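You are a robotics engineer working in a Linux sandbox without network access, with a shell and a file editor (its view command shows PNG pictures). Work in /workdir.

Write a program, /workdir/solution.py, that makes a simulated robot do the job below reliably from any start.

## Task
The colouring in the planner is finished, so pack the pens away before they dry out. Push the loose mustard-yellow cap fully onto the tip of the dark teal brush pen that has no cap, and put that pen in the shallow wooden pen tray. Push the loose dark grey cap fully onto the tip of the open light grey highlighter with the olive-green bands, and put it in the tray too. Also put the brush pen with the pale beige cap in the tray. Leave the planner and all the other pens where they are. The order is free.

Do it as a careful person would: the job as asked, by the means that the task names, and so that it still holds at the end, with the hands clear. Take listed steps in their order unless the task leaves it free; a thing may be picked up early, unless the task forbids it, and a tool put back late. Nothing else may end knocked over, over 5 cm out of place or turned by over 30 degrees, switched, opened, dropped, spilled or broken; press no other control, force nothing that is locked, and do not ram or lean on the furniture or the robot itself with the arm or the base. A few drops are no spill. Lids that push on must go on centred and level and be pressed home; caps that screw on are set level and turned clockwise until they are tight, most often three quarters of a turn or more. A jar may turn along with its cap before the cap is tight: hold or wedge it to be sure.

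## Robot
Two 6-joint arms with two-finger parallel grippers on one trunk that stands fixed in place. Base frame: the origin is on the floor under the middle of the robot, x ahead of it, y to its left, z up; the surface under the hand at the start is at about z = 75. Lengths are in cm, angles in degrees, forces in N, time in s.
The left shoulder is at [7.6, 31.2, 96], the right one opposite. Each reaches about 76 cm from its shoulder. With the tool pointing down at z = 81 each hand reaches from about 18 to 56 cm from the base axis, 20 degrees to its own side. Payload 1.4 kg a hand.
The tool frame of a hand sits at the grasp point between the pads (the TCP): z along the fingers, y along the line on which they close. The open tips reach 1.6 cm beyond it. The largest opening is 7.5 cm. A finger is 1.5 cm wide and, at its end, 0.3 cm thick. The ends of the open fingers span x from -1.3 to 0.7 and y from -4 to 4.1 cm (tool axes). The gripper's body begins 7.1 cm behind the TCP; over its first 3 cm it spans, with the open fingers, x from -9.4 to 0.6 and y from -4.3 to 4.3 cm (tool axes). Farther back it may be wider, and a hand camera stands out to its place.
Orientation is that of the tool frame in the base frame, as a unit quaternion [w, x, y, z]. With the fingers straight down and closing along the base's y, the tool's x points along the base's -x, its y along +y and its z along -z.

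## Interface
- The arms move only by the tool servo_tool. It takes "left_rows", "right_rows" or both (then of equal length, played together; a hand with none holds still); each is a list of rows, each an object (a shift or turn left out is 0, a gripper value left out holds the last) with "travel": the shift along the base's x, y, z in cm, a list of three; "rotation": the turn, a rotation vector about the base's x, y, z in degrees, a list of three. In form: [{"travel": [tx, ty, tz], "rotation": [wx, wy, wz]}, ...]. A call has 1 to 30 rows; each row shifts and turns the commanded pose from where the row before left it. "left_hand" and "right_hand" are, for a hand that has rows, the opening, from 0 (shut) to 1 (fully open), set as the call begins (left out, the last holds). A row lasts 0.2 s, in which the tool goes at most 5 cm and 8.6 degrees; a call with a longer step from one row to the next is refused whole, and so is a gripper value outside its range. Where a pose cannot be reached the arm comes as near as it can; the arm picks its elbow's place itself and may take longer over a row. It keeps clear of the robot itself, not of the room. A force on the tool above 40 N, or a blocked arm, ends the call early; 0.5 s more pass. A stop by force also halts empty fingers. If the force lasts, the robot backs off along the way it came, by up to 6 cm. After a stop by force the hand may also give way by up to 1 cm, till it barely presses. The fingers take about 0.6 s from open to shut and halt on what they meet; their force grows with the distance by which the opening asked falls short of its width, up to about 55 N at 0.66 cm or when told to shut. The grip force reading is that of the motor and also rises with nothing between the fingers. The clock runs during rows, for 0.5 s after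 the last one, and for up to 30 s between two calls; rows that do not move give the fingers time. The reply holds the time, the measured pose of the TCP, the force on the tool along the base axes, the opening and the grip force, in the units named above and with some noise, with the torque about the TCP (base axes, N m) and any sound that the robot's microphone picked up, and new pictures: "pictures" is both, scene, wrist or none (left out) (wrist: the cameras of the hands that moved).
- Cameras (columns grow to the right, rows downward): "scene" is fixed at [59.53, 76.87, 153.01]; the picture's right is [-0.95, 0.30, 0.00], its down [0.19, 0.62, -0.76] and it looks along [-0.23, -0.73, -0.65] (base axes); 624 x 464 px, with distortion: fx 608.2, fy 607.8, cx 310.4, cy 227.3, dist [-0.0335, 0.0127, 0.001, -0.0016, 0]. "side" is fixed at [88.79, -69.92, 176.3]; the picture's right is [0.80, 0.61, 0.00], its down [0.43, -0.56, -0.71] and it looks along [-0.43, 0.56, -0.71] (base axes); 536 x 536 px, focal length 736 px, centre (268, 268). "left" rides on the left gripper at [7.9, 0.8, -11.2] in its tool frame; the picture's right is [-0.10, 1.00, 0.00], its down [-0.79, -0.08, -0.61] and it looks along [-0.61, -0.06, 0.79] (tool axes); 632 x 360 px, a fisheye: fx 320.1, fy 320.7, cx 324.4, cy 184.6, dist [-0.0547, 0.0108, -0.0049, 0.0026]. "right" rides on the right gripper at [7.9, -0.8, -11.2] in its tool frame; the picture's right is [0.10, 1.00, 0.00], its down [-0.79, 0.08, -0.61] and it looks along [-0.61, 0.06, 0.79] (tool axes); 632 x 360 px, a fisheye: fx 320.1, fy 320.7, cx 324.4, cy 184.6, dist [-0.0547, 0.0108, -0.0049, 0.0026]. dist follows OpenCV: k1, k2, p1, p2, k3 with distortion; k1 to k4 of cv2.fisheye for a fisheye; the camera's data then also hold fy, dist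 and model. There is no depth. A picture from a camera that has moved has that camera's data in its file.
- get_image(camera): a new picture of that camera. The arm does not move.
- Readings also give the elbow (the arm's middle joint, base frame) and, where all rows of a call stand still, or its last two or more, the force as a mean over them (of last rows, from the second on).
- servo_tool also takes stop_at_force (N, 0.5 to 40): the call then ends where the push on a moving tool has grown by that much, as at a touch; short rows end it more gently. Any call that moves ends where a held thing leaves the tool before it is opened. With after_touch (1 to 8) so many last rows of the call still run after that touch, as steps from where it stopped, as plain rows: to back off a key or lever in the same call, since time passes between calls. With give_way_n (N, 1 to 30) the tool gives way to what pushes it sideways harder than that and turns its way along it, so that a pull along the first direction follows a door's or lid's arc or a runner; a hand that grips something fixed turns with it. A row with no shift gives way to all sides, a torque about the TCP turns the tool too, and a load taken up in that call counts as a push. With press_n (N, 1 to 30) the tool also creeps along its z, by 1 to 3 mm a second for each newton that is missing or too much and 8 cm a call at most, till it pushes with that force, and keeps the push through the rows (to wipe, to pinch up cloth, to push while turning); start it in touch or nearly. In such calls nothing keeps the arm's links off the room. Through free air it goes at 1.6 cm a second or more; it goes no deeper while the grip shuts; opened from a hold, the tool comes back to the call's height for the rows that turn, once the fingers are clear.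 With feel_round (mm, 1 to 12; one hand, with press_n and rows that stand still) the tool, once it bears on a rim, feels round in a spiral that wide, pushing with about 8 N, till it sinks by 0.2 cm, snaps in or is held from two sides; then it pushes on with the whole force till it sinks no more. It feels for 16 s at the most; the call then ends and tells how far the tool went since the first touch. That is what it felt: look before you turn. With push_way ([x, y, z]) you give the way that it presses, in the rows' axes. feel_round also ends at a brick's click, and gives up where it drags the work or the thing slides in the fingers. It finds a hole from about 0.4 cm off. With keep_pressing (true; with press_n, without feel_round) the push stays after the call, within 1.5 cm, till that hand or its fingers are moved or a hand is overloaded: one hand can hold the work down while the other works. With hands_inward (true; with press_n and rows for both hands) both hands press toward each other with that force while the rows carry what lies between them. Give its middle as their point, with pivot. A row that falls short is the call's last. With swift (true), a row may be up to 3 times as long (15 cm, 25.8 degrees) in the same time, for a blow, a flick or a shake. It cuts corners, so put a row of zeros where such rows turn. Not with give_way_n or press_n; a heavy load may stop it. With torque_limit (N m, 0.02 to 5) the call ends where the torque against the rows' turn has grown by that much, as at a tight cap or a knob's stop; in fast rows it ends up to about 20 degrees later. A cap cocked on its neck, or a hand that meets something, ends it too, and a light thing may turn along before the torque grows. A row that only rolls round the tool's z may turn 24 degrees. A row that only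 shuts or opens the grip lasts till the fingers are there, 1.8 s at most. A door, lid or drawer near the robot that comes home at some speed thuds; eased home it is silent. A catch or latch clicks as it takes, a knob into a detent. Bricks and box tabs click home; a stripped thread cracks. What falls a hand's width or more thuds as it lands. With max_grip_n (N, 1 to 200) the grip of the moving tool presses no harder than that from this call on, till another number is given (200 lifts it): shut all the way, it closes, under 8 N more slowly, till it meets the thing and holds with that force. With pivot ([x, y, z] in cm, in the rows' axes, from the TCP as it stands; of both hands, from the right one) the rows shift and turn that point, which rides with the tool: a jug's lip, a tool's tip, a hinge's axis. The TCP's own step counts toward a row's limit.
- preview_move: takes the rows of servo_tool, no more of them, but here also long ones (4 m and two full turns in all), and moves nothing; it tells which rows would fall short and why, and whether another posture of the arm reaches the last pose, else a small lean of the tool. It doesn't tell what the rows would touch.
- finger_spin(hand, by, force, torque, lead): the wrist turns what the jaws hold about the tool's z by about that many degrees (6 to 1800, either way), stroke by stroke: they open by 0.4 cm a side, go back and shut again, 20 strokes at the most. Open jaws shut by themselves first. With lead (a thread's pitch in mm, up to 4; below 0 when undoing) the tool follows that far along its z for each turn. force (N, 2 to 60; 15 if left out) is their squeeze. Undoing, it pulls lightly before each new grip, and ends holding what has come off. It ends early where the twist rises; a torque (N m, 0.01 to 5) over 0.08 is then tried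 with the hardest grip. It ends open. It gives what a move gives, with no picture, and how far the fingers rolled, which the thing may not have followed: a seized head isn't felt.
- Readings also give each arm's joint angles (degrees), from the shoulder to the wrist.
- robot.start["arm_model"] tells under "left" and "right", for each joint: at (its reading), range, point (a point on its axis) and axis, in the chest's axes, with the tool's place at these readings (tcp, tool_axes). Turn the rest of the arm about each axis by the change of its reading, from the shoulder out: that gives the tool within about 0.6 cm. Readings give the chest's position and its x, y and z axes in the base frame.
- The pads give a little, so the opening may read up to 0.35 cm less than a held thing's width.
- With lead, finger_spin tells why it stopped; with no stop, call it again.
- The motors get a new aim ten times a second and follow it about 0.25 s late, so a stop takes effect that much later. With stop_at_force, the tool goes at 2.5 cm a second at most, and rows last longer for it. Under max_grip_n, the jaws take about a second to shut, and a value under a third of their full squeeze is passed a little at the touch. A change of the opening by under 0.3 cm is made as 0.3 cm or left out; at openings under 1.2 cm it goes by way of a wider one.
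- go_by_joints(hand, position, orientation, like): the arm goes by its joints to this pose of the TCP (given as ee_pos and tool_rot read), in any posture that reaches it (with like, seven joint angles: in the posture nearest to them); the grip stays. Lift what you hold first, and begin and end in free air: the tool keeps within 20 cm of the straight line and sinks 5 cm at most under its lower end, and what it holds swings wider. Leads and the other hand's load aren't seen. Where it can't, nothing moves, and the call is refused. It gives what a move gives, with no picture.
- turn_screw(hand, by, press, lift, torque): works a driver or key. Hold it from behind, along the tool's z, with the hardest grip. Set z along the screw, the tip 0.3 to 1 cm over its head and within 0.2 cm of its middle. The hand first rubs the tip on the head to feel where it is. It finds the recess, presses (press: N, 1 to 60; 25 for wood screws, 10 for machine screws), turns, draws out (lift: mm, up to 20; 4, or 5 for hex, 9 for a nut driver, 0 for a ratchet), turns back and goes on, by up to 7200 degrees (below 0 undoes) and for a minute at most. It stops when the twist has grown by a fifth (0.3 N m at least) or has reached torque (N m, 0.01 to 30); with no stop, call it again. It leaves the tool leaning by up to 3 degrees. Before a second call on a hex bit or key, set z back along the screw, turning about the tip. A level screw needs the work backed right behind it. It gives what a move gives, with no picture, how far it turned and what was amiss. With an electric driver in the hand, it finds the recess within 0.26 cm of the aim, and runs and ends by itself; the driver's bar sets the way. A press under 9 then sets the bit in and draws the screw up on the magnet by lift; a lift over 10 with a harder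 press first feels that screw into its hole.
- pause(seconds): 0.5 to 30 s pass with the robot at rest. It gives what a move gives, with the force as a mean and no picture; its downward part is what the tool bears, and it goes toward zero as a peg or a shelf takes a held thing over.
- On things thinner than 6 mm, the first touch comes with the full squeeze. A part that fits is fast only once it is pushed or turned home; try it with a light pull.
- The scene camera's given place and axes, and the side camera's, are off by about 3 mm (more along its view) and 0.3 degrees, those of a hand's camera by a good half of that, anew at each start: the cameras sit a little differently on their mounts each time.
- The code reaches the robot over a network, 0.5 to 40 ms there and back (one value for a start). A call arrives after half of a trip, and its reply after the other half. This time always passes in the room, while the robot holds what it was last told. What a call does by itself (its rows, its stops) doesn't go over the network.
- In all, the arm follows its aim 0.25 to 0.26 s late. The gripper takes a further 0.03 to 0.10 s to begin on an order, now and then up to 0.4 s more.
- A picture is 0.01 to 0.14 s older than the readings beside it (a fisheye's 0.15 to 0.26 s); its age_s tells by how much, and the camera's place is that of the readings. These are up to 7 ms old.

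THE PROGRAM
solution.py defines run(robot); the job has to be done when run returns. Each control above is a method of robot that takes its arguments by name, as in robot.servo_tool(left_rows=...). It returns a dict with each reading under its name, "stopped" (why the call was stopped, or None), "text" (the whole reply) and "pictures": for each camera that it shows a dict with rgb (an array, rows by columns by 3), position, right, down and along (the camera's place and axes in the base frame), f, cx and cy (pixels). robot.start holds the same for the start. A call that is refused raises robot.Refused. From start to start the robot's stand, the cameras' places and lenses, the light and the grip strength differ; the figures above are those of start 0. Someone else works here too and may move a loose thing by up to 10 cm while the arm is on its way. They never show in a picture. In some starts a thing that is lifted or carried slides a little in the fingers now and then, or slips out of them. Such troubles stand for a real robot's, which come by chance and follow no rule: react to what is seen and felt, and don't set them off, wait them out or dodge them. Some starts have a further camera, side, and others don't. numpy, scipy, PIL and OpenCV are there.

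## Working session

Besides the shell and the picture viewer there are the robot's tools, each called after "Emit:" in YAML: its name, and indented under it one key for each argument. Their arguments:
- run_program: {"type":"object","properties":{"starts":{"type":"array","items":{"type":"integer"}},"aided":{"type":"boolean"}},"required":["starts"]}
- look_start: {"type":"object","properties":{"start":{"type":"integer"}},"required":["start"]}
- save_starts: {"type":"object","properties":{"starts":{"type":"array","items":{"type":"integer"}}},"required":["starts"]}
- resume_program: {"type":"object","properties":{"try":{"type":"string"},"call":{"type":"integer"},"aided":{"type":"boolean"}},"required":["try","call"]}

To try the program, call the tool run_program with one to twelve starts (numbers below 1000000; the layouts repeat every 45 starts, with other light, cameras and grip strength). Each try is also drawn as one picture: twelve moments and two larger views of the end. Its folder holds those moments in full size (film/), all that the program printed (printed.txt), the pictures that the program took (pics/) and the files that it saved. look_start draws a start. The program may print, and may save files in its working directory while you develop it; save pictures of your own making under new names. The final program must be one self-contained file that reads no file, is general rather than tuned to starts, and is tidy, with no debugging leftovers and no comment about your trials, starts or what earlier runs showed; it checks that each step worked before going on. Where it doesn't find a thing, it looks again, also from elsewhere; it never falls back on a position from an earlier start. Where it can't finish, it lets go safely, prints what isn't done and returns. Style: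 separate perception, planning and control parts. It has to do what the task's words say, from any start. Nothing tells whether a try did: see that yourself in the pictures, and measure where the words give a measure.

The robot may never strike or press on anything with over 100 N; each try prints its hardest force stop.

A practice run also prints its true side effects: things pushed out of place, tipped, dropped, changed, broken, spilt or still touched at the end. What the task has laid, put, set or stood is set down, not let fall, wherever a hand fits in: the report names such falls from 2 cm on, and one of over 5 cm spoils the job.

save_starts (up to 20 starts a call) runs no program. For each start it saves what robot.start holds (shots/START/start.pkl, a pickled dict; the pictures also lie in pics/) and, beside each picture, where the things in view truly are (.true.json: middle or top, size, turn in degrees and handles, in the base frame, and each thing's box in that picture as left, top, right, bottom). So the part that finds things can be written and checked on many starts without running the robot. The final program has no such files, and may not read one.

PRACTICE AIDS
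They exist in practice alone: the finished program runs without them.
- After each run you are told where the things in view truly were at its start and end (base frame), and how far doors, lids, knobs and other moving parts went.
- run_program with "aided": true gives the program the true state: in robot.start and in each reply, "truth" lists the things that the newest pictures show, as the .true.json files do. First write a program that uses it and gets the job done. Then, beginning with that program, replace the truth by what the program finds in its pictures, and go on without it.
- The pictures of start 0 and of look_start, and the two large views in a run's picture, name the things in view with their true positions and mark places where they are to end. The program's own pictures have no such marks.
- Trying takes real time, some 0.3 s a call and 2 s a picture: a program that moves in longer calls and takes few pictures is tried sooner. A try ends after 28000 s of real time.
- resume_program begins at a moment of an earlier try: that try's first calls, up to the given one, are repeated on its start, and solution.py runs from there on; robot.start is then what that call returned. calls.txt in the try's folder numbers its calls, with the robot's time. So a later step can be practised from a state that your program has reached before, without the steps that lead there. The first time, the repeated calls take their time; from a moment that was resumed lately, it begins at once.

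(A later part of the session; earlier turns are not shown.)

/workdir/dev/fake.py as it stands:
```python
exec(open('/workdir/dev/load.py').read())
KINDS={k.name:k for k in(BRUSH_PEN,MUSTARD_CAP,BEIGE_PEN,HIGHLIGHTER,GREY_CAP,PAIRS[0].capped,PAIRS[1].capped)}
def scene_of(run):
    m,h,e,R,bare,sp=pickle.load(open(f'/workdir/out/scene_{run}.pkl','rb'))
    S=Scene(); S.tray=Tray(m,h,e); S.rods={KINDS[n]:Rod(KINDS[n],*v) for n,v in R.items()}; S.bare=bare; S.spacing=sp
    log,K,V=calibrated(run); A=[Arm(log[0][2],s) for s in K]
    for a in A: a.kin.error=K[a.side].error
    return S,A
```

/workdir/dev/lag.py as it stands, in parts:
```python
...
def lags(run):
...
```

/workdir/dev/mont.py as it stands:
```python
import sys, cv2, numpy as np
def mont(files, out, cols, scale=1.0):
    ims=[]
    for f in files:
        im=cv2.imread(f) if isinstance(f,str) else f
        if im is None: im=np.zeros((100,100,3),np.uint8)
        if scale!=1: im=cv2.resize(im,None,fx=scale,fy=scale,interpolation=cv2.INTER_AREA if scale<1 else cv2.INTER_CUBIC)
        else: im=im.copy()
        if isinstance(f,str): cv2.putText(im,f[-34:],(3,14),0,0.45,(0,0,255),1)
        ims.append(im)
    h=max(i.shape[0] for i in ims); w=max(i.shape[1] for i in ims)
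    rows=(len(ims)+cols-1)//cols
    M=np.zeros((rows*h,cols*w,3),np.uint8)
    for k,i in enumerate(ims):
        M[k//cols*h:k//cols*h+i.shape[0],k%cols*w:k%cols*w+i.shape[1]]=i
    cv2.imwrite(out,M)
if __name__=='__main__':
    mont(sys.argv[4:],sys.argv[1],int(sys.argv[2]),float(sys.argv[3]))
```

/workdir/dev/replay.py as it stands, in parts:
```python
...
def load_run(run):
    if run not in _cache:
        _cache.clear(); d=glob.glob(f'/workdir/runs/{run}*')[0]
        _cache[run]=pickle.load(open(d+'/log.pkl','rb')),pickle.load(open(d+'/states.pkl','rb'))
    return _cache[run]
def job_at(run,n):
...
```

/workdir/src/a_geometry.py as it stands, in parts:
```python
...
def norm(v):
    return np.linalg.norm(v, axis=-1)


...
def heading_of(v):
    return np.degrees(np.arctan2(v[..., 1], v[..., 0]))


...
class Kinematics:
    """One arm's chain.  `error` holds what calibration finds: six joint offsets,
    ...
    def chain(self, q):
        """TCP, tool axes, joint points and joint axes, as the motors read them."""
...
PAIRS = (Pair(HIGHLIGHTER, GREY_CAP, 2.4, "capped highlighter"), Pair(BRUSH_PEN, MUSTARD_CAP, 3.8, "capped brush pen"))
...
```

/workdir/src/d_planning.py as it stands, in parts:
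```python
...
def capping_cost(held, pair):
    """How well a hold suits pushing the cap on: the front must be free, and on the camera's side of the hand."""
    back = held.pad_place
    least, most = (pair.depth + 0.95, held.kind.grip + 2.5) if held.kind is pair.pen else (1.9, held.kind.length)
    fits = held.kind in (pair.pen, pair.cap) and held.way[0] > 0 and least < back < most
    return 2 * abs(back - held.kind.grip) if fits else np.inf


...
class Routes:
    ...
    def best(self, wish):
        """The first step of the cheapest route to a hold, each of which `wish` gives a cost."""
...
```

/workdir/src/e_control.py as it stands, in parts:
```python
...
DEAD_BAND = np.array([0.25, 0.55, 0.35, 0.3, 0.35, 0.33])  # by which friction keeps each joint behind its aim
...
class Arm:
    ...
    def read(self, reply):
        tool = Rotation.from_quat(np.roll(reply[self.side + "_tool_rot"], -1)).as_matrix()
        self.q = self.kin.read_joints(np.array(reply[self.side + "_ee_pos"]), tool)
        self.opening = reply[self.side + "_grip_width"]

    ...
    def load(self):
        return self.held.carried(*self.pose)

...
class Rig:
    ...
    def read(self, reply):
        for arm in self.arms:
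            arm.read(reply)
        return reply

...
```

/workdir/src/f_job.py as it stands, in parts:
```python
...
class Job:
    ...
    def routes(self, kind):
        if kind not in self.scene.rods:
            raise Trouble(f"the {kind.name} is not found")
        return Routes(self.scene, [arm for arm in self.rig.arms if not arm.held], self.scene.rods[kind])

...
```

```bash
cd /workdir; cat > dev/lag3.py <<'E'
__name__='x'; exec(open('dev/lag.py').read())
data=[]
for run in ('012','013'):
  L=lags(run); st=load_run(run)[0][0][2]
  for side in('left','right'):
    kin=Kinematics(st,side); D=[l for l in L if l[0]==side]
    q0,q1,over,fin=(np.array([l[i] for l in D]) for i in(2,3,4,5)); z=np.array([l[6] for l in D])
    tcp,tool,pts,ax=kin.chain(q1); Jc=np.radians(np.cross(ax,(tcp+1.0*tool[...,2])[:,None]-pts))
    data.append((q0,q1,over,fin,z,Jc,norm(tcp[:,:2]-kin.foot[:2])/40-1))
def test(gb,gf,rs,b0,f0,decay,verbose=False):
    E=[];R=[]
    for q0,q1,over,fin,z,Jc,reach in data:
        b=np.array(b0,float); f=np.array(f0,float)
        for i in range(len(z)):
            if i and np.abs(q0[i]-q1[i-1]).max()>3: b=b0+(b-b0)*decay; f=f0+(f-f0)*decay
            s=np.sign(over[i]-fin[i])*(np.abs(over[i]-fin[i])>.05)
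            if z[i]<77.7: continue
            moved=(q1[i]-q0[i])*s>0.04
            fr=f+np.array([0,rs,0,0,0,0])*reach[i]
            r=(over[i]-q1[i])-(b+s*fr)
            r=np.where(moved,r,np.where(r*s>0,r,0))*(s!=0)
            if np.abs(r).max()>2: continue
            E.append(norm(r@Jc[i])); R.append(r)
            b=b+gb*r; f=f+gf*r*s
    if verbose: print(np.percentile(np.abs(R),[50,90],axis=0), b,f)
    return np.percentile(E,[50,75,90,97])
f0=np.array([.3,.72,.31,.3,.32,.28]); b0=np.zeros(6)
print('now',test(0,0,0,b0,.9*DEAD_BAND,1))
for rs in(0,.7):
 for gb,gf in((0,0),(.2,.1),(.4,.1),(.4,.3),(.6,.1),(.6,.3),(.5,.5),(.8,.1)):
  for decay in(1,.5): print(rs,gb,gf,decay,test(gb,gf,rs,b0,f0,decay))
test(.5,.2,.7,b0,f0,1,True)
E
python3 dev/lag3.py
```

```text
now [0.23 0.36 0.61 0.96]
0 0 0 1 [0.21 0.31 0.45 0.92]
0 0 0 0.5 [0.21 0.31 0.45 0.92]
0 0.2 0.1 1 [0.17 0.26 0.45 0.89]
0 0.2 0.1 0.5 [0.16 0.27 0.47 0.9 ]
0 0.4 0.1 1 [0.17 0.27 0.48 1.02]
0 0.4 0.1 0.5 [0.16 0.27 0.52 0.96]
0 0.4 0.3 1 [0.18 0.27 0.53 0.84]
0 0.4 0.3 0.5 [0.16 0.28 0.48 0.87]
0 0.6 0.1 1 [0.18 0.28 0.48 0.91]
0 0.6 0.1 0.5 [0.16 0.28 0.48 0.9 ]
0 0.6 0.3 1 [0.18 0.31 0.59 0.95]
0 0.6 0.3 0.5 [0.17 0.28 0.51 0.83]
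0 0.5 0.5 1 [0.19 0.31 0.52 0.98]
0 0.5 0.5 0.5 [0.18 0.29 0.47 0.81]
0 0.8 0.1 1 [0.19 0.3  0.53 0.87]
0 0.8 0.1 0.5 [0.17 0.28 0.5  0.91]
0.7 0 0 1 [0.22 0.35 0.53 0.93]
0.7 0 0 0.5 [0.22 0.35 0.53 0.93]
0.7 0.2 0.1 1 [0.16 0.27 0.44 0.9 ]
0.7 0.2 0.1 0.5 [0.16 0.27 0.46 0.89]
0.7 0.4 0.1 1 [0.16 0.27 0.49 1.03]
0.7 0.4 0.1 0.5 [0.16 0.27 0.48 0.99]
0.7 0.4 0.3 1 [0.17 0.27 0.48 0.84]
0.7 0.4 0.3 0.5 [0.16 0.27 0.49 0.81]
0.7 0.6 0.1 1 [0.17 0.28 0.49 0.91]
0.7 0.6 0.1 0.5 [0.16 0.27 0.48 0.86]
0.7 0.6 0.3 1 [0.19 0.29 0.52 0.96]
0.7 0.6 0.3 0.5 [0.17 0.28 0.49 0.76]
0.7 0.5 0.5 1 [0.19 0.29 0.51 0.98]
0.7 0.5 0.5 0.5 [0.18 0.28 0.47 0.8 ]
0.7 0.8 0.1 1 [0.18 0.28 0.53 0.81]
0.7 0.8 0.1 0.5 [0.17 0.28 0.5  0.82]
[[0.03 0.1  0.13 0.22 0.05 0.1 ]
 [0.26 0.4  0.51 0.61 0.32 0.44]] [ 0.22 -0.83  1.55 -0.86  0.18 -0.04] [0.44 0.71 0.57 0.7  0.36 0.58]
```

```bash
cd /workdir; cat > dev/lag4.py <<'E'
__name__='x'; exec(open('dev/lag.py').read())
L=lags(sys.argv[1])
for l in L:
    if l[1] in range(int(sys.argv[3]),int(sys.argv[4])) and l[0]==sys.argv[2]:
        print(l[1],f'z{l[6]:.1f}','over-q0',l[4]-l[2],'moved',l[3]-l[2],'over-q1',l[4]-l[3])
E
python3 dev/lag4.py 013 right 85 148
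```

```text
87 z83.0 over-q0 [-1.72  1.74  0.8  -2.68  0.07 -2.63] moved [-1.41  1.49  0.44 -2.43 -0.   -2.12] over-q1 [-0.3   0.25  0.36 -0.25  0.07 -0.51]
89 z82.8 over-q0 [-2.21  0.66  0.18 -1.06 -2.14 -2.17] moved [-2.03  0.35 -0.03 -1.11 -1.82 -1.96] over-q1 [-0.18  0.31  0.21  0.05 -0.32 -0.22]
90 z82.8 over-q0 [ 0.27  0.43  0.29 -0.06  0.31  0.38] moved [-0.03  0.01  0.07 -0.   -0.09  0.13] over-q1 [ 0.3   0.42  0.22 -0.06  0.4   0.24]
92 z82.8 over-q0 [-1.34  0.44 -0.76  0.01 -1.39 -1.2 ] moved [-1.06  0.16 -0.47  0.09 -0.74 -0.64] over-q1 [-0.28  0.28 -0.28 -0.08 -0.65 -0.56]
93 z82.6 over-q0 [ 0.17  0.35  0.35 -0.32 -0.33  0.03] moved [-0.04  0.03  0.32 -0.08 -0.06  0.01] over-q1 [ 0.2   0.32  0.03 -0.24 -0.27  0.03]
94 z82.7 over-q0 [ 0.32  0.37 -0.6  -0.31  0.04  0.1 ] moved [-0.02  0.12 -0.26 -0.37 -0.06 -0.08] over-q1 [ 0.34  0.25 -0.34  0.06  0.1   0.18]
96 z82.6 over-q0 [-0.78 -0.33  0.32  0.04 -1.17 -1.22] moved [-0.61  0.01  0.28 -0.21 -0.8  -0.64] over-q1 [-0.17 -0.34  0.04  0.26 -0.37 -0.58]
97 z82.6 over-q0 [ 0.28 -0.34 -0.59  0.78  0.26  0.01] moved [ 0.18  0.01 -0.19  0.21  0.07  0.05] over-q1 [ 0.1  -0.35 -0.4   0.58  0.19 -0.03]
98 z82.6 over-q0 [-0.13 -0.85  0.23  0.05  0.38 -0.33] moved [-0.1  -0.02  0.06  0.03 -0.01 -0.08] over-q1 [-0.03 -0.83  0.16  0.01  0.39 -0.25]
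100 z82.7 over-q0 [ 0.28 -1.29 -2.68  4.95 -0.81  2.69] moved [-0.07 -0.38 -2.39  4.6  -0.47  2.43] over-q1 [ 0.35 -0.9  -0.28  0.35 -0.34  0.26]
101 z82.8 over-q0 [ 0.6  -1.05  0.35 -0.19  0.29  0.58] moved [ 0.02 -0.09  0.1  -0.4   0.06  0.12] over-q1 [ 0.57 -0.97  0.25  0.2   0.23  0.46]
102 z82.8 over-q0 [ 0.57 -1.02  0.37  0.75  0.46  0.48] moved [ 0.03 -0.11  0.12  0.06  0.16 -0.01] over-q1 [ 0.55 -0.92  0.26  0.68  0.3   0.48]
104 z82.8 over-q0 [ 0.26  0.42  0.52 -0.66  0.12 -0.89] moved [ 0.09  0.23  0.15 -0.65  0.07 -0.49] over-q1 [ 0.18  0.19  0.37 -0.01  0.05 -0.39]
105 z82.7 over-q0 [ 0.26 -0.3   0.61 -0.17  0.09  0.2 ] moved [-0.13 -0.02  0.26 -0.1  -0.1   0.04] over-q1 [ 0.39 -0.28  0.34 -0.07  0.19  0.16]
106 z82.8 over-q0 [ 0.56 -0.27 -0.21 -0.13  0.34  0.36] moved [ 0.06  0.05 -0.18 -0.19  0.35  0.19] over-q1 [ 0.5  -0.32 -0.03  0.06 -0.01  0.17]
108 z82.7 over-q0 [ 0.23 -1.01 -1.21  2.51 -0.97  0.89] moved [ 0.2  -0.05 -1.02  2.47 -0.37  0.95] over-q1 [ 0.03 -0.96 -0.19  0.04 -0.6  -0.06]
109 z82.7 over-q0 [-0.42 -1.17  0.44 -0.49 -0.28 -0.36] moved [-0.23 -0.04 -0.07  0.   -0.24 -0.07] over-q1 [-0.18 -1.13  0.51 -0.49 -0.04 -0.29]
110 z82.8 over-q0 [ 0.26 -1.3   0.87 -0.79  0.28  0.01] moved [ 0.11 -0.23  0.44 -0.61  0.21  0.15] over-q1 [ 0.16 -1.07  0.42 -0.18  0.07 -0.15]
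113 z82.3 over-q0 [-69.13   5.41 -27.51  50.47 -20.56  73.52] moved [-71.47   5.68 -27.9   51.3  -21.08  76.1 ] over-q1 [ 2.34 -0.27  0.38 -0.84  0.52 -2.58]
116 z82.6 over-q0 [ 74.59 -10.71  32.42 -49.34  24.53 -70.57] moved [ 76.76 -10.31  32.22 -51.16  24.96 -72.9 ] over-q1 [-2.17 -0.41  0.2   1.82 -0.43  2.33]
121 z82.9 over-q0 [-1.83  1.64 -0.27 -1.87 -0.86 -2.32] moved [-1.74  1.66  0.05 -2.17 -0.73 -2.14] over-q1 [-0.09 -0.01 -0.32  0.3  -0.13 -0.19]
122 z82.9 over-q0 [ 0.36  0.08 -0.52  0.83  0.5   0.41] moved [ 0.07 -0.04 -0.09  0.15  0.04  0.06] over-q1 [ 0.3   0.12 -0.43  0.68  0.46  0.34]
123 z83.0 over-q0 [ 0.55  0.25 -0.54  0.79  0.82  0.43] moved [ 0.06  0.12 -0.42  0.34  0.64  0.42] over-q1 [ 0.48  0.12 -0.13  0.45  0.18  0.01]
125 z82.7 over-q0 [-1.68  0.86  1.08 -2.32 -1.59 -2.49] moved [-1.39  0.72  0.61 -2.14 -0.96 -1.91] over-q1 [-0.29  0.14  0.47 -0.18 -0.62 -0.59]
126 z82.6 over-q0 [ 0.16  0.4  -0.16 -0.4   0.01 -0.83] moved [-0.08  0.34  0.07 -0.29 -0.16 -0.16] over-q1 [ 0.24  0.07 -0.23 -0.11  0.17 -0.68]
127 z82.9 over-q0 [ 0.45 -1.18 -0.36  0.66  0.38 -0.75] moved [ 0.07 -0.5  -0.4   0.31 -0.04 -0.02] over-q1 [ 0.38 -0.68  0.04  0.35  0.42 -0.73]
129 z82.6 over-q0 [-1.07  0.81  0.7  -0.98 -0.84 -1.22] moved [-0.84  0.63  0.42 -1.28 -0.55 -0.6 ] over-q1 [-0.23  0.19  0.28  0.3  -0.29 -0.62]
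130 z82.5 over-q0 [ 0.22  0.49 -0.35  0.84  0.34 -0.9 ] moved [-0.02  0.22 -0.18  0.55  0.11 -0.34] over-q1 [ 0.24  0.27 -0.17  0.29  0.23 -0.56]
131 z82.6 over-q0 [ 0.46  0.34 -0.22 -0.26  0.51  0.32] moved [ 0.13  0.28 -0.33 -0.35  0.41  0.37] over-q1 [ 0.32  0.06  0.11  0.09  0.1  -0.05]
133 z82.6 over-q0 [-0.83 -1.14  0.62  0.31 -1.16 -0.92] moved [-0.57 -0.21  0.16 -0.01 -0.52 -0.34] over-q1 [-0.27 -0.92  0.46  0.31 -0.64 -0.59]
134 z82.6 over-q0 [ 0.19  0.07 -0.17  0.3  -0.01 -0.84] moved [ 0.15 -0.   -0.11  0.06 -0.05 -0.35] over-q1 [ 0.04  0.07 -0.06  0.24  0.05 -0.5 ]
135 z82.6 over-q0 [-0.19  0.24  0.57 -0.03  0.14  0.35] moved [-0.18 -0.02  0.22 -0.2  -0.05  0.07] over-q1 [-0.01  0.26  0.36  0.17  0.19  0.28]
137 z82.6 over-q0 [ 0.22  0.33  0.76 -0.83  0.24 -0.8 ] moved [ 0.    0.02  0.29 -0.56  0.03 -0.26] over-q1 [ 0.22  0.31  0.47 -0.27  0.21 -0.54]
138 z82.5 over-q0 [ 0.41  0.74 -0.16 -0.57  0.48 -0.75] moved [ 0.11  0.36  0.01 -0.35  0.22 -0.22] over-q1 [ 0.29  0.38 -0.17 -0.22  0.26 -0.52]
140 z82.4 over-q0 [ 0.12 -1.27 -0.8   1.95 -0.76  0.97] moved [-0.13 -0.21 -0.39  1.34 -0.49  1.01] over-q1 [ 0.25 -1.06 -0.41  0.61 -0.27 -0.05]
141 z82.6 over-q0 [ 0.48 -0.57 -0.7   0.34  0.36 -0.64] moved [ 0.12 -0.05 -0.58  0.24 -0.02 -0.2 ] over-q1 [ 0.36 -0.51 -0.12  0.1   0.38 -0.44]
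142 z82.6 over-q0 [ 0.38 -0.03  0.81 -0.16  0.73 -0.55] moved [ 0.01  0.05  0.27 -0.38  0.38 -0.08] over-q1 [ 0.37 -0.08  0.54  0.22  0.36 -0.47]
144 z82.5 over-q0 [-0.2  -1.29 -0.25  1.31 -0.9   0.44] moved [-0.17 -0.2  -0.    0.47 -0.57  0.27] over-q1 [-0.02 -1.09 -0.25  0.84 -0.34  0.18]
145 z82.5 over-q0 [ 0.2  -0.6  -0.37  1.09  0.3  -0.42] moved [-0.01  0.02  0.05 -0.02  0.08 -0.18] over-q1 [ 0.21 -0.62 -0.42  1.12  0.22 -0.24]
146 z82.6 over-q0 [ 0.4  -0.62 -0.6   1.16  0.49  0.35] moved [ 0.01 -0.07 -0.45  0.69  0.16  0.39] over-q1 [ 0.39 -0.55 -0.15  0.46  0.33 -0.03]
```

```bash
cd /workdir; grep -h "MSG" runs/01[23]*/notes.txt | cut -c1-400 | head; grep -h TROUBLE runs/01[23]*/notes.txt | cut -c1-120; python3 - <<'E'
import pickle,glob
seen=set()
for f in sorted(glob.glob('/workdir/runs/0*/log.pkl')):
    try: log=pickle.load(open(f,'rb'))
    except Exception as e: print(f,e); continue
    for n,(name,k,o) in enumerate(log):
        if name=='start': continue
        t=o.get('text','')
        for l in t.split('\n'):
            if l.startswith(('left_','right_','chest','time','truth','Picture','picture')): continue
            key=''.join(c for c in l if not c.isdigit())[:50]
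            if key not in seen: seen.add(key); print(f[14:24],n,name,l[:300])
E
```

```text
[80 t195] TROUBLE the grey cap does not show well to both cameras
[87 t219] TROUBLE the grey cap does not show well to both cameras
[94 t242] TROUBLE the grey cap does not show well to both cameras
[100 t263] TROUBLE the grey cap does not show well to both cameras
[107 t286] TROUBLE the grey cap does not show well to both cameras
[113 t308] TROUBLE the grey cap does not show well to both cameras
[200 t485] TROUBLE the fingers do not get down beside the mustard cap
[258 t622] TROUBLE the open brush pen cannot be reached
[287 t697] TROUBLE the open brush pen cannot be reached
[317 t778] TROUBLE the open brush pen cannot be reached
[347 t857] TROUBLE the open brush pen cannot be reached
[379 t943] TROUBLE the open brush pen cannot be reached
[111 t248] TROUBLE the grey cap does not line up with its pen
[147 t316] TROUBLE the grey cap does not line up with its pen
[184 t386] TROUBLE the grey cap does not line up with its pen
[219 t457] TROUBLE the grey cap does not line up with its pen
[255 t526] TROUBLE the grey cap does not line up with its pen
[289 t592] TROUBLE the grey cap does not line up with its pen
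[303 t626] TROUBLE the open highlighter does not go down
[395 t810] TROUBLE the fingers do not get down beside the mustard cap
[438 t918] TROUBLE the fingers do not get down beside the mustard cap
[481 t1032] TROUBLE the fingers do not get down beside the mustard cap
[524 t1145] TROUBLE the fingers do not get down beside the mustard cap
[568 t1262] TROUBLE the fingers do not get down beside the mustard cap
003_start1 1 servo_tool right joints allow a turn about the tool's z of: [120.0, -120.0]
003_start1 2 servo_tool left joints allow a turn about the tool's z of: [130.0, -100.0]
003_start1 6 servo_tool left hand out of reach, approached as far as the arm can: row 6 (row 6: the arm can't take that pose from this posture; short by 1.1 cm and 0.0 degrees)
004_start0 3 get_image taken
005_start3 47 servo_tool right hand out of reach, approached as far as the arm can: row 7 (row 7: the arm would meet the robot's body; short by 1.7 cm and 3.0 degrees)
006_start3 4 preview_move right hand would fall short: row 15, 16, 17, 18, 19 (row 15: the arm would meet the other arm; short by 0.4 cm and 0.0 degrees; no clear posture reaches the last pose from here; it does with the tool turned by [25.0, -17.0, 0.0] degrees about the base axes)
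006_start3 5 preview_move every row is in reach
006_start3 9 preview_move left hand would fall short: row 28, 29, 30 (row 28: joint 4 at its end (1 is at the shoulder); short by 0.7 cm and 2.0 degrees; no clear posture reaches the last pose from here; it does with the tool turned by [0.0, -13.0, -7.0] degrees about the base axes)
007_start3 43 servo_tool heard: snap
007_start3 44 servo_tool heard: pop
007_start3 44 servo_tool stops so far: 1
007_start3 44 servo_tool stopped in row 4 (left hand): the arm was blocked; the commanded pose is now the measured one
008_start0 19 servo_tool stops so far: 1, the hardest at 54 N
008_start0 19 servo_tool stopped in row 4 (left hand): the force on the tool passed its limit at 54 N (the readings are from after the stop); the commanded pose is now the measured one
010_start0 27 preview_move right hand would fall short: row 19, 20 (row 19: the arm would meet the robot's body; short by 1.1 cm and 0.0 degrees; no clear posture reaches the last pose from here)
010_start0 28 preview_move right hand would fall short: row 6, 7, 8, 9, 10, 11, 12, 13, 14, 15, 16, 17, 18, 19, 20 (row 6: the arm would meet the robot's body; short by 0.5 cm and 0.0 degrees; no clear posture reaches the last pose from here)
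```

```bash
cd /workdir; grep -nE "TAKE|PUT|MEET|TROUBLE|survey|^      " runs/012_start0/notes.txt | sed -n 28,75p | cut -c1-170; echo; grep -nE "TAKE|PUT|MEET|TROUBLE" runs/013_start0/notes.txt | sed -n 15,45p | cut -c1-170
```

```text
52:      open brush pen mid [54.26 21.14 75.56] hd -0.3 rise -0.1
53:[94 t242] MEET left [37. -9. 82.] 165.0 0.26 [50. 30.]
56:[100 t263] TROUBLE the grey cap does not show well to both cameras
57:[101 t265] survey Tray(middle=array([38.09,  0.1 ]), heading=np.float64(-0.1166119483744461), edge=np.float64(-2.2000000000000353)) 
58:      mustard cap mid [42.73 28.25 75.59] hd 0.4 rise -0.3 
59:      beige-capped pen mid [63.26 15.8  75.62] hd -24.1 rise 0.2 
60:      open brush pen mid [54.26 21.14 75.56] hd -0.3 rise -0.1
61:[101 t265] MEET left [37. -9. 82.] 165.0 0.26 [50. 30.]
64:[107 t286] TROUBLE the grey cap does not show well to both cameras
65:[107 t286] survey Tray(middle=array([38.09,  0.1 ]), heading=np.float64(-0.1166119483744461), edge=np.float64(-2.2000000000000353)) 
66:      mustard cap mid [42.73 28.25 75.59] hd 0.4 rise -0.3 
67:      beige-capped pen mid [63.26 15.8  75.62] hd -24.1 rise 0.2 
68:      open brush pen mid [54.26 21.14 75.56] hd -0.3 rise -0.1
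69:[107 t286] MEET left [37. -9. 82.] 165.0 0.26 [50. 30.]
72:[113 t308] TROUBLE the grey cap does not show well to both cameras
73:[113 t308] survey Tray(middle=array([38.09,  0.1 ]), heading=np.float64(-0.1166119483744461), edge=np.float64(-2.2000000000000353)) 
74:      mustard cap mid [42.73 28.25 75.59] hd 0.4 rise -0.3 
75:      beige-capped pen mid [63.26 15.8  75.62] hd -24.1 rise 0.2 
76:      open brush pen mid [54.26 21.14 75.56] hd -0.3 rise -0.1
77:[113 t308] PUT left open highlighter mid [38.   -6.   76.05] hd 180.0 rise 0.0
83:[128 t339] PUT right grey cap mid [ 36.  -38.   76.8] hd 0.0 rise -90.0
87:[142 t367] TAKE mustard cap left back 4.0 way [-1. -0. -0.]
92:[154 t393] PUT left mustard cap mid [34.   18.   75.61] hd -20.0 rise 0.0
96:[167 t415] TAKE open brush pen left back 12.6 way [-0.98 -0.    0.21]
101:[178 t437] PUT left open brush pen mid [50.  26.  75.5] hd -100.0 rise 0.0
105:[191 t460] TAKE mustard cap right back 4.0 way [1. 0. 0.]
108:[200 t485] TROUBLE the fingers do not get down beside the mustard cap
109:[233 t570] survey Tray(middle=array([37.94,  0.32]), heading=np.float64(-0.2785629088557565), edge=np.float64(-2.2000000000000353)) 
110:      beige-capped pen mid [63.52 16.   75.59] hd -23.4 rise 0.1 
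111:      open highlighter mid [38.16 -6.22 76.19] hd -179.7 rise -0.2 
112:      grey cap mid [ 35.79 -38.04  76.88] hd -0.3 rise -89.9 
113:      open brush pen mid [49.23 26.39 76.18] hd -98.1 rise -2.1 
114:      mustard cap mid [33.92 17.88 75.62] hd -20.0 rise 2.2
115:[233 t570] TAKE mustard cap left back 4.0 way [-1. -0. -0.]
120:[245 t598] PUT left mustard cap mid [36.   26.   75.61] hd -100.0 rise 0.0
124:[258 t622] TROUBLE the open brush pen cannot be reached
125:[287 t697] survey Tray(middle=array([37.89,  0.3 ]), heading=np.float64(-0.19142332171469723), edge=np.float64(-2.2000000000000353)) 
126:      beige-capped pen mid [63.58 15.88 75.43] hd -23.9 rise 0.0 
127:      open highlighter mid [38.13 -6.21 76.09] hd -179.1 rise 0.2 
128:      grey cap mid [ 35.75 -38.    76.87] hd 7.1 rise -89.9 
129:      open brush pen mid [49.83 26.42 75.07] hd -99.3 rise -0.2 
130:      mustard cap mid [35.67 26.   75.27] hd -101.0 rise 0.8
131:[287 t697] TROUBLE the open brush pen cannot be reached
132:[317 t778] survey Tray(middle=array([37.83,  0.12]), heading=np.float64(-0.5554575276061202), edge=np.float64(-2.2000000000000353)) 
133:      beige-capped pen mid [63.42 16.01 75.54] hd -23.5 rise 0.0 
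134:      open highlighter mid [38.12 -6.24 76.18] hd -179.1 rise 0.6 
135:      grey cap mid [ 35.79 -38.01  76.94] hd 8.5 rise -89.8 
136:      open brush pen mid [49.15 26.09 76.17] hd -99.2 rise -0.5 

240:[256 t528] MEET left [40. 24. 82.] -135.0 0.26 [30. 70.]
273:[289 t592] TROUBLE the grey cap does not line up with its pen
279:[290 t594] PUT left open highlighter mid [46.   36.   75.55] hd 140.0 rise 0.0
285:[303 t626] TROUBLE the open highlighter does not go down
291:[304 t628] PUT left open highlighter mid [46.   36.   75.55] hd 140.0 rise 0.0
299:[319 t653] PUT right grey cap mid [ 38.  -38.   76.8] hd 0.0 rise -90.0
307:[335 t684] TAKE mustard cap left back 4.0 way [-1. -0. -0.]
316:[347 t712] PUT left mustard cap mid [34.   18.   75.61] hd -20.0 rise 0.0
324:[360 t734] TAKE open brush pen left back 12.6 way [-0.98 -0.    0.21]
333:[372 t760] PUT left open brush pen mid [34.  34.  75.5] hd -80.0 rise 0.0
341:[384 t782] TAKE mustard cap right back 4.0 way [1. 0. 0.]
347:[395 t810] TROUBLE the fingers do not get down beside the mustard cap
355:[427 t890] TAKE mustard cap right back 4.0 way [1. 0. 0.]
361:[438 t918] TROUBLE the fingers do not get down beside the mustard cap
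369:[469 t997] TAKE mustard cap right back 4.0 way [1. 0. 0.]
375:[481 t1032] TROUBLE the fingers do not get down beside the mustard cap
383:[512 t1110] TAKE mustard cap right back 4.0 way [1. 0. 0.]
389:[524 t1145] TROUBLE the fingers do not get down beside the mustard cap
397:[557 t1230] TAKE mustard cap right back 4.0 way [1. 0. 0.]
403:[568 t1262] TROUBLE the fingers do not get down beside the mustard cap
411:[599 t1342] TAKE beige-capped pen left back 13.4 way [-0.91 -0.    0.41]
420:[613 t1375] PUT left beige-capped pen mid [37.82 -6.84 76.  ] hd -0.4 rise 0.0
```

```bash
cd /workdir; cat dev/load.py; cat > dev/t23.py <<'E'
exec(open('dev/replay.py').read())
J,V=job_at('012',258); pair=PAIRS[1]
for k,r in J.scene.rods.items(): print(k.name,r.middle,heading_of(r.way))
print([a.held for a in J.rig.arms])
for kind in(pair.cap,pair.pen):
    R=J.routes(kind); print(kind.name,'now',R.now.round(1), len(R.place_cost))
    for arm in J.rig.arms:
        s=R.best(lambda hold: capping_cost(hold.held, pair) if hold.arm is arm else np.inf); print(arm.side,s.cost,s.hold.arm.side,s.hold.held.way,s.places is not None)
E
python3 dev/t23.py
```

```text
import glob,pickle,time,sys,os
for f in sorted(glob.glob('/workdir/src/[a-f]_*.py')): exec(compile(open(f).read(),f,'exec'))
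np.set_printoptions(suppress=True,linewidth=200,precision=2)
exec(open('/workdir/dev/mont.py').read().split('if __name__')[0])
def quat_axes(q): return Rotation.from_quat(q,scalar_first=True).as_matrix()
def views_of(run):
    log=pickle.load(open(f'/workdir/runs/{run}/log.pkl','rb')); st=log[0][2]
    K={s:Kinematics(st,s) for s in('left','right')}; V=[]
    for i,(n,k,o) in enumerate(log):
        for s in K:
            if i and s in o.get('pictures',{}):
                v=View(o['pictures'][s],K[s],K[s].read_joints(np.array(o[s+'_ee_pos']),quat_axes(o[s+'_tool_rot'])),o[s+'_grip_width']); v.o=o; v.n=i; V.append(v)
    return log,K,V
def truth(o,name):
    for t in o.get('truth',[]):
        if t['name']==name and 'centre' in t: return t
def calibrated(run,first=(0,1,3),n=11):
    log,K,V=views_of(run); fn=f'/workdir/out/cal_{run}.pkl'
    if os.path.exists(fn):
        E,P=pickle.load(open(fn,'rb'))
        for s in K: K[s].error=E[s]
        for v,p in zip(V,P): v.place(); v.eye,v.axes=p
    else:
        W=[v for i,v in enumerate(V) if i%11!=2]+[V[2],V[13]]; print(calibrate(W))
        pickle.dump(({s:K[s].error for s in K},[(v.eye,v.axes) for v in V]),open(fn,'wb'))
    return log,K,V
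def ortho(v,plan,z):
    px=v.project(plan.points(z)); return (v.sample(v.rgb,px)*np.where(v.sees(px),1,.3)[...,None]).astype(np.uint8)[::-1,::-1,::-1]

def draw_rod(im,v,rod,col=(0,0,255),k=1):
    for a,b,ra,rb,sg in rod.kind.outline:
        s=np.linspace(a,b,6); C=rod.at(s); n=unit(np.cross(C-v.eye,rod.way)); r=np.linspace(ra,rb,6)[:,None]
        for g in(-1,1): cv2.polylines(im,[((v.project(C+g*r*n)+.5)*k*16-8).astype(np.int32)],False,col,1,cv2.LINE_AA,4)
    for s,r,sg,e in rod.kind.steps:
        H=hand_axes(rod.way+1e-6); ring=rod.at(s)+r*direction(np.arange(0,360,20))@H[:,[1,2,0]].T
        cv2.polylines(im,[((v.project(ring)+.5)*k*16-8).astype(np.int32)],True,(255,0,255),1,cv2.LINE_AA,4)
def draw_tray(im,v,tray,k=1):
    for h in(Tray.INNER,Tray.INNER+.5):
        c=np.array([[1,1],[1,-1],[-1,-1],[-1,1],[1,1]])*h; p=np.concatenate([np.linspace(a,b,20) for a,b in zip(c,c[1:])])
        cv2.polylines(im,[((v.project(tray.point(p[:,0],p[:,1],Tray.RIM_Z))+.5)*k*16-8).astype(np.int32)],False,(255,0,0),1,cv2.LINE_AA,4)
beige-capped pen [63.52 16.   75.59] -23.36252587566151
open highlighter [38.16 -6.22 76.19] -179.70938773078
grey cap [ 35.79 -38.04  76.88] -0.2729216370322732
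open brush pen [49.23 26.39 76.18] -98.08365150064596
mustard cap [35.73 25.96 75.6 ] -100.60380104502194
[None, None]
mustard cap now [2.3 1.4 0.8 0.6 0.8 2.2 1.3 0.7 0.5 0.8 2.2 1.3 0.7 0.5 0.7 2.3 1.3 0.7 0.5 0.8 3.  inf inf inf inf inf inf inf inf inf inf inf inf inf inf inf inf inf inf inf] 4688
left 0.5153739425851079 left [1. 0. 0.] False
right 6.493590612703585 right [ 0.84  0.   -0.54] False
open brush pen now [6.4 5.2 4.5 6.4 5.8 5.8 6.3 5.8 6.4 4.5 6.1 5.2 4.6 4.4 4.7 5.8 5.1 4.6 4.4 4.7 8.2 7.1 6.5 5.6 5.9 5.9 6.3 5.8 5.6 6.6 inf inf inf inf inf inf inf inf inf inf inf inf inf inf inf inf inf inf inf
 inf inf inf inf inf inf inf inf inf inf inf] 2414
left 4.582699246442454 left [ 0.98  0.   -0.21] False
right 12.08904802653849 left [-0.98 -0.   -0.21] True
```

```bash
cd /workdir; sed -n '405,440p' runs/013_start0/notes.txt | cut -c1-220; sed -n '305,348p' runs/013_start0/notes.txt | cut -c1-200
```

```text
[599 t1342] survey Tray(middle=array([37.87,  0.31]), heading=np.float64(-0.4279175643226083), edge=np.float64(-2.300000000000035)) 
      beige-capped pen mid [63.53 15.91 75.45] hd -23.9 rise 0.0 
      open highlighter mid [46.87 35.18 75.55] hd 143.3 rise 0.0 
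      grey cap mid [ 37.41 -37.86  76.93] hd -64.2 rise -89.1 
      open brush pen mid [33.59 34.29 75.44] hd -79.6 rise -0.1 
      mustard cap mid [33.71 17.97 75.64] hd -20.1 rise 0.0
[599 t1342] TAKE beige-capped pen left back 13.4 way [-0.91 -0.    0.41]
[602 t1356]  spot beige-capped pen mid [63.23 15.71 75.45] hd -24.4 rise 0.0 sure 0.80 moved [-0.3 -0.2 -0. ] T (array([62.4, 16. , 75.5]), -114.0, 90)
[604 t1360]    glide left [ 0.17 -0.02 -0.21] 2
[605 t1361]  spot beige-capped pen mid [63.52 15.69 75.47] hd -24.2 rise 0.1 sure 0.46 moved [ 0.28 -0.02  0.02] T (array([62.4, 16. , 75.5]), -114.0, 90)
[607 t1364]    glide left [ 0.13 -0.04 -0.13] 2
[610 t1370]    glide left [ 0.41 -0.08  0.33] 3
[612 t1374]    glide left [ 0.19 -0.    0.  ] 1
[613 t1375]  load beige-capped pen mid [63.43 15.92 79.89] hd -24.2 rise 1.4 sup 1.00 [4.6] 1 in hand [ 0.21 -0.04  1.45] 12.58 [-0.91 -0.01  0.42] T (array([62.7, 16.1, 79.9]), -114.0, 89)
[613 t1375]  width 0.88
[613 t1375] PUT left beige-capped pen mid [37.82 -6.84 76.  ] hd -0.4 rise 0.0
[615 t1380]  load beige-capped pen mid [38.02 -6.63 79.85] hd -0.5 rise 0.0 sup 1.00 [4.6] 1 in hand [0.23 0.02 1.5 ] 12.63 [-0.91 -0.    0.42] T (array([37.4, -6.8, 80.1]), -90.0, 90)
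[615 t1380]  rim [38.07 -0.1 ] -0.4 plain 0.07 [ 0.2 -0.4]
[617 t1384]    glide left [0.13 0.07 0.04] 2
[618 t1385]  load beige-capped pen mid [38.13 -7.15 78.27] hd -0.0 rise 0.5 sup 1.00 [4.6] 1 in hand [0.23 0.01 1.5 ] 12.60 [-0.91 -0.    0.43] T (array([37.6, -7.3, 78.5]), -90.0, 89)
[618 t1385]  rim [38.07  0.  ] 0.1 plain 0.07 [-0.   0.1]
[621 t1390]    glide left [ 0.03  0.1  -0.2 ] 3
[623 t1394]    glide left [0.06 0.   0.03] 3
[625 t1399]    glide left [ 0.1   0.16 -0.29] 1
[627 t1401]  spot beige-capped pen mid [37.96 -7.1  76.  ] hd -0.0 rise -0.0 sure 0.72 moved [-0.11  0.05 -0.  ] T (array([37.6, -7.2, 76. ]), -90.0, 90)
[628 t1407] end cpu 80
[333 t682]    glide right [-0.08  0.03 -0.02] 1
[335 t684]  spot grey cap mid [ 37.67 -38.17  76.78] hd -78.8 rise -89.9 sure 0.93 moved [-0.33 -0.17 -0.02] T (array([ 37.9, -38.1,  76.8]), 133.0, 0)
[335 t684] TAKE mustard cap left back 4.0 way [-1. -0. -0.]
[338 t696]  spot mustard cap mid [42.87 28.19 75.58] hd -0.5 rise -0.0 sure 1.00 moved [ 0.13 -0.04 -0.01] T (array([42.6, 28. , 75.6]), -90.0, 91)
[339 t698]    glide left [-0.02  0.14 -0.01] 2
[340 t699]  spot mustard cap mid [42.9  28.21 75.57] hd -0.3 rise -0.0 sure 1.00 moved [ 0.04  0.02 -0.01] T (array([42.6, 28. , 75.6]), -90.0, 91)
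[341 t701]    glide left [0.02 0.07 0.09] 2
[344 t707]    glide left [0.12 0.05 0.22] 3
[346 t711]    glide left [-0.03  0.05 -0.26] 1
[347 t712]  load mustard cap mid [42.95 28.34 79.61] hd -0.2 rise -0.4 sup 0.00 [0.] 1 in hand [0.   0.   1.07] 3.85 [-1.  0.  0.] T (array([42.6, 28. , 79.6]), -90.0, 90)
[347 t712]  width 1.2
[347 t712] PUT left mustard cap mid [34.   18.   75.61] hd -20.0 rise 0.0
[349 t715]  load mustard cap mid [34.17 18.14 79.62] hd -19.9 rise -0.7 sup 0.00 [0.] 1 in hand [0.   0.   1.07] 3.85 [-1.  0.  0.] T (array([33.9, 18. , 79.7]), -110.0, 90)
[351 t720]    glide left [-0.09  0.09 -0.16] 2
[352 t720]  load mustard cap mid [34.01 18.08 77.64] hd -19.9 rise -0.3 sup 0.00 [0.] 1 in hand [0.   0.   1.07] 3.85 [-1.  0.  0.] T (array([33.7, 17.9, 77.8]), -110.0, 90)
[355 t726]    glide left [ 0.13 -0.03  0.03] 3
[356 t728]    glide left [0.05 0.1  0.04] 3
[358 t732]    glide left [ 0.03  0.14 -0.2 ] 1
[360 t734]  spot mustard cap mid [33.94 18.1  75.6 ] hd -19.4 rise -0.0 sure 1.00 moved [-0.06  0.1  -0.01] T (array([33.8, 17.8, 75.6]), -110.0, 91)
[360 t734] TAKE open brush pen left back 12.6 way [-0.98 -0.    0.21]
[362 t742]  spot open brush pen mid [54.28 21.31 75.54] hd -0.2 rise -0.1 sure 0.99 moved [ 0.    0.19 -0.02] T (array([54. , 21. , 75.5]), -90.0, 90)
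[363 t744]    glide left [ 0.11 -0.   -0.07] 2
[364 t745]  spot open brush pen mid [54.33 21.19 75.55] hd -0.3 rise -0.1 sure 0.98 moved [ 0.05 -0.13  0.01] T (array([54. , 21. , 75.5]), -90.0, 90)
[366 t749]    glide left [0.14 0.05 0.1 ] 2
[369 t754]    glide left [0.21 0.02 0.21] 3
[371 t759]    glide left [-0.06  0.02 -0.64] 1
[372 t760]  load open brush pen mid [54.14 21.22 79.21] hd -0.5 rise -0.1 sup 0.95 [3.8] 1 in hand [0.06 0.02 1.28] 12.26 [-0.98 -0.01  0.2 ] T (array([53.9, 21. , 79.1]), -90.0, 91)
[372 t760]  width 0.88
[372 t760] PUT left open brush pen mid [34.  34.  75.5] hd -80.0 rise 0.0
[374 t766]  load open brush pen mid [34.11 33.86 79.55] hd -79.3 rise -0.7 sup 0.95 [3.6] 1 in hand [ 0.06 -0.    1.26] 12.49 [-0.98 -0.    0.21] T (array([33.8, 33.7, 79.6]), -169.0, 90)
[375 t768]    glide left [ 0.02  0.01 -0.06] 2
[376 t768]  load open brush pen mid [34.04 34.06 77.62] hd -79.9 rise -0.1 sup 0.95 [3.6] 1 in hand [ 0.06 -0.    1.26] 12.50 [-0.98 -0.    0.21] T (array([33.7, 33.9, 77.7]), -170.0, 90)
[379 t774]    glide left [-0.08 -0.04 -0.13] 3
[380 t776]    glide left [0.01 0.   0.16] 3
[382 t780]    glide left [ 0.2   0.06 -0.1 ] 1
[384 t782]  spot open brush pen mid [33.88 34.16 75.48] hd -80.0 rise -0.0 sure 1.00 moved [-0.12  0.16 -0.02] T (array([33.6, 33.9, 75.5]), -170.0, 90)
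[384 t782] TAKE mustard cap right back 4.0 way [1. 0. 0.]
[387 t796]  spot mustard cap mid [33.73 18.08 75.59] hd -20.4 rise -0.0 sure 1.00 moved [-0.21 -0.02 -0.01] T (array([33.8, 17.8, 75.6]), -110.0, 91)
[389 t800]    glide right [0.1  0.22 0.47] 2
[390 t801]  spot mustard cap mid [33.68 18.13 75.58] hd -20.3 rise 0.0 sure 1.00 moved [-0.05  0.05 -0.01] T (array([33.8, 17.8, 75.6]), -110.0, 91)
[392 t805]    glide right [-0.08  0.01  0.47] 2
[395 t810]    glide right [0.08 0.07 0.66] 3
[395 t810] TROUBLE the fingers do not get down beside the mustard cap
[396 t813]    glide right [-0.04 -0.02  0.07] 1
```

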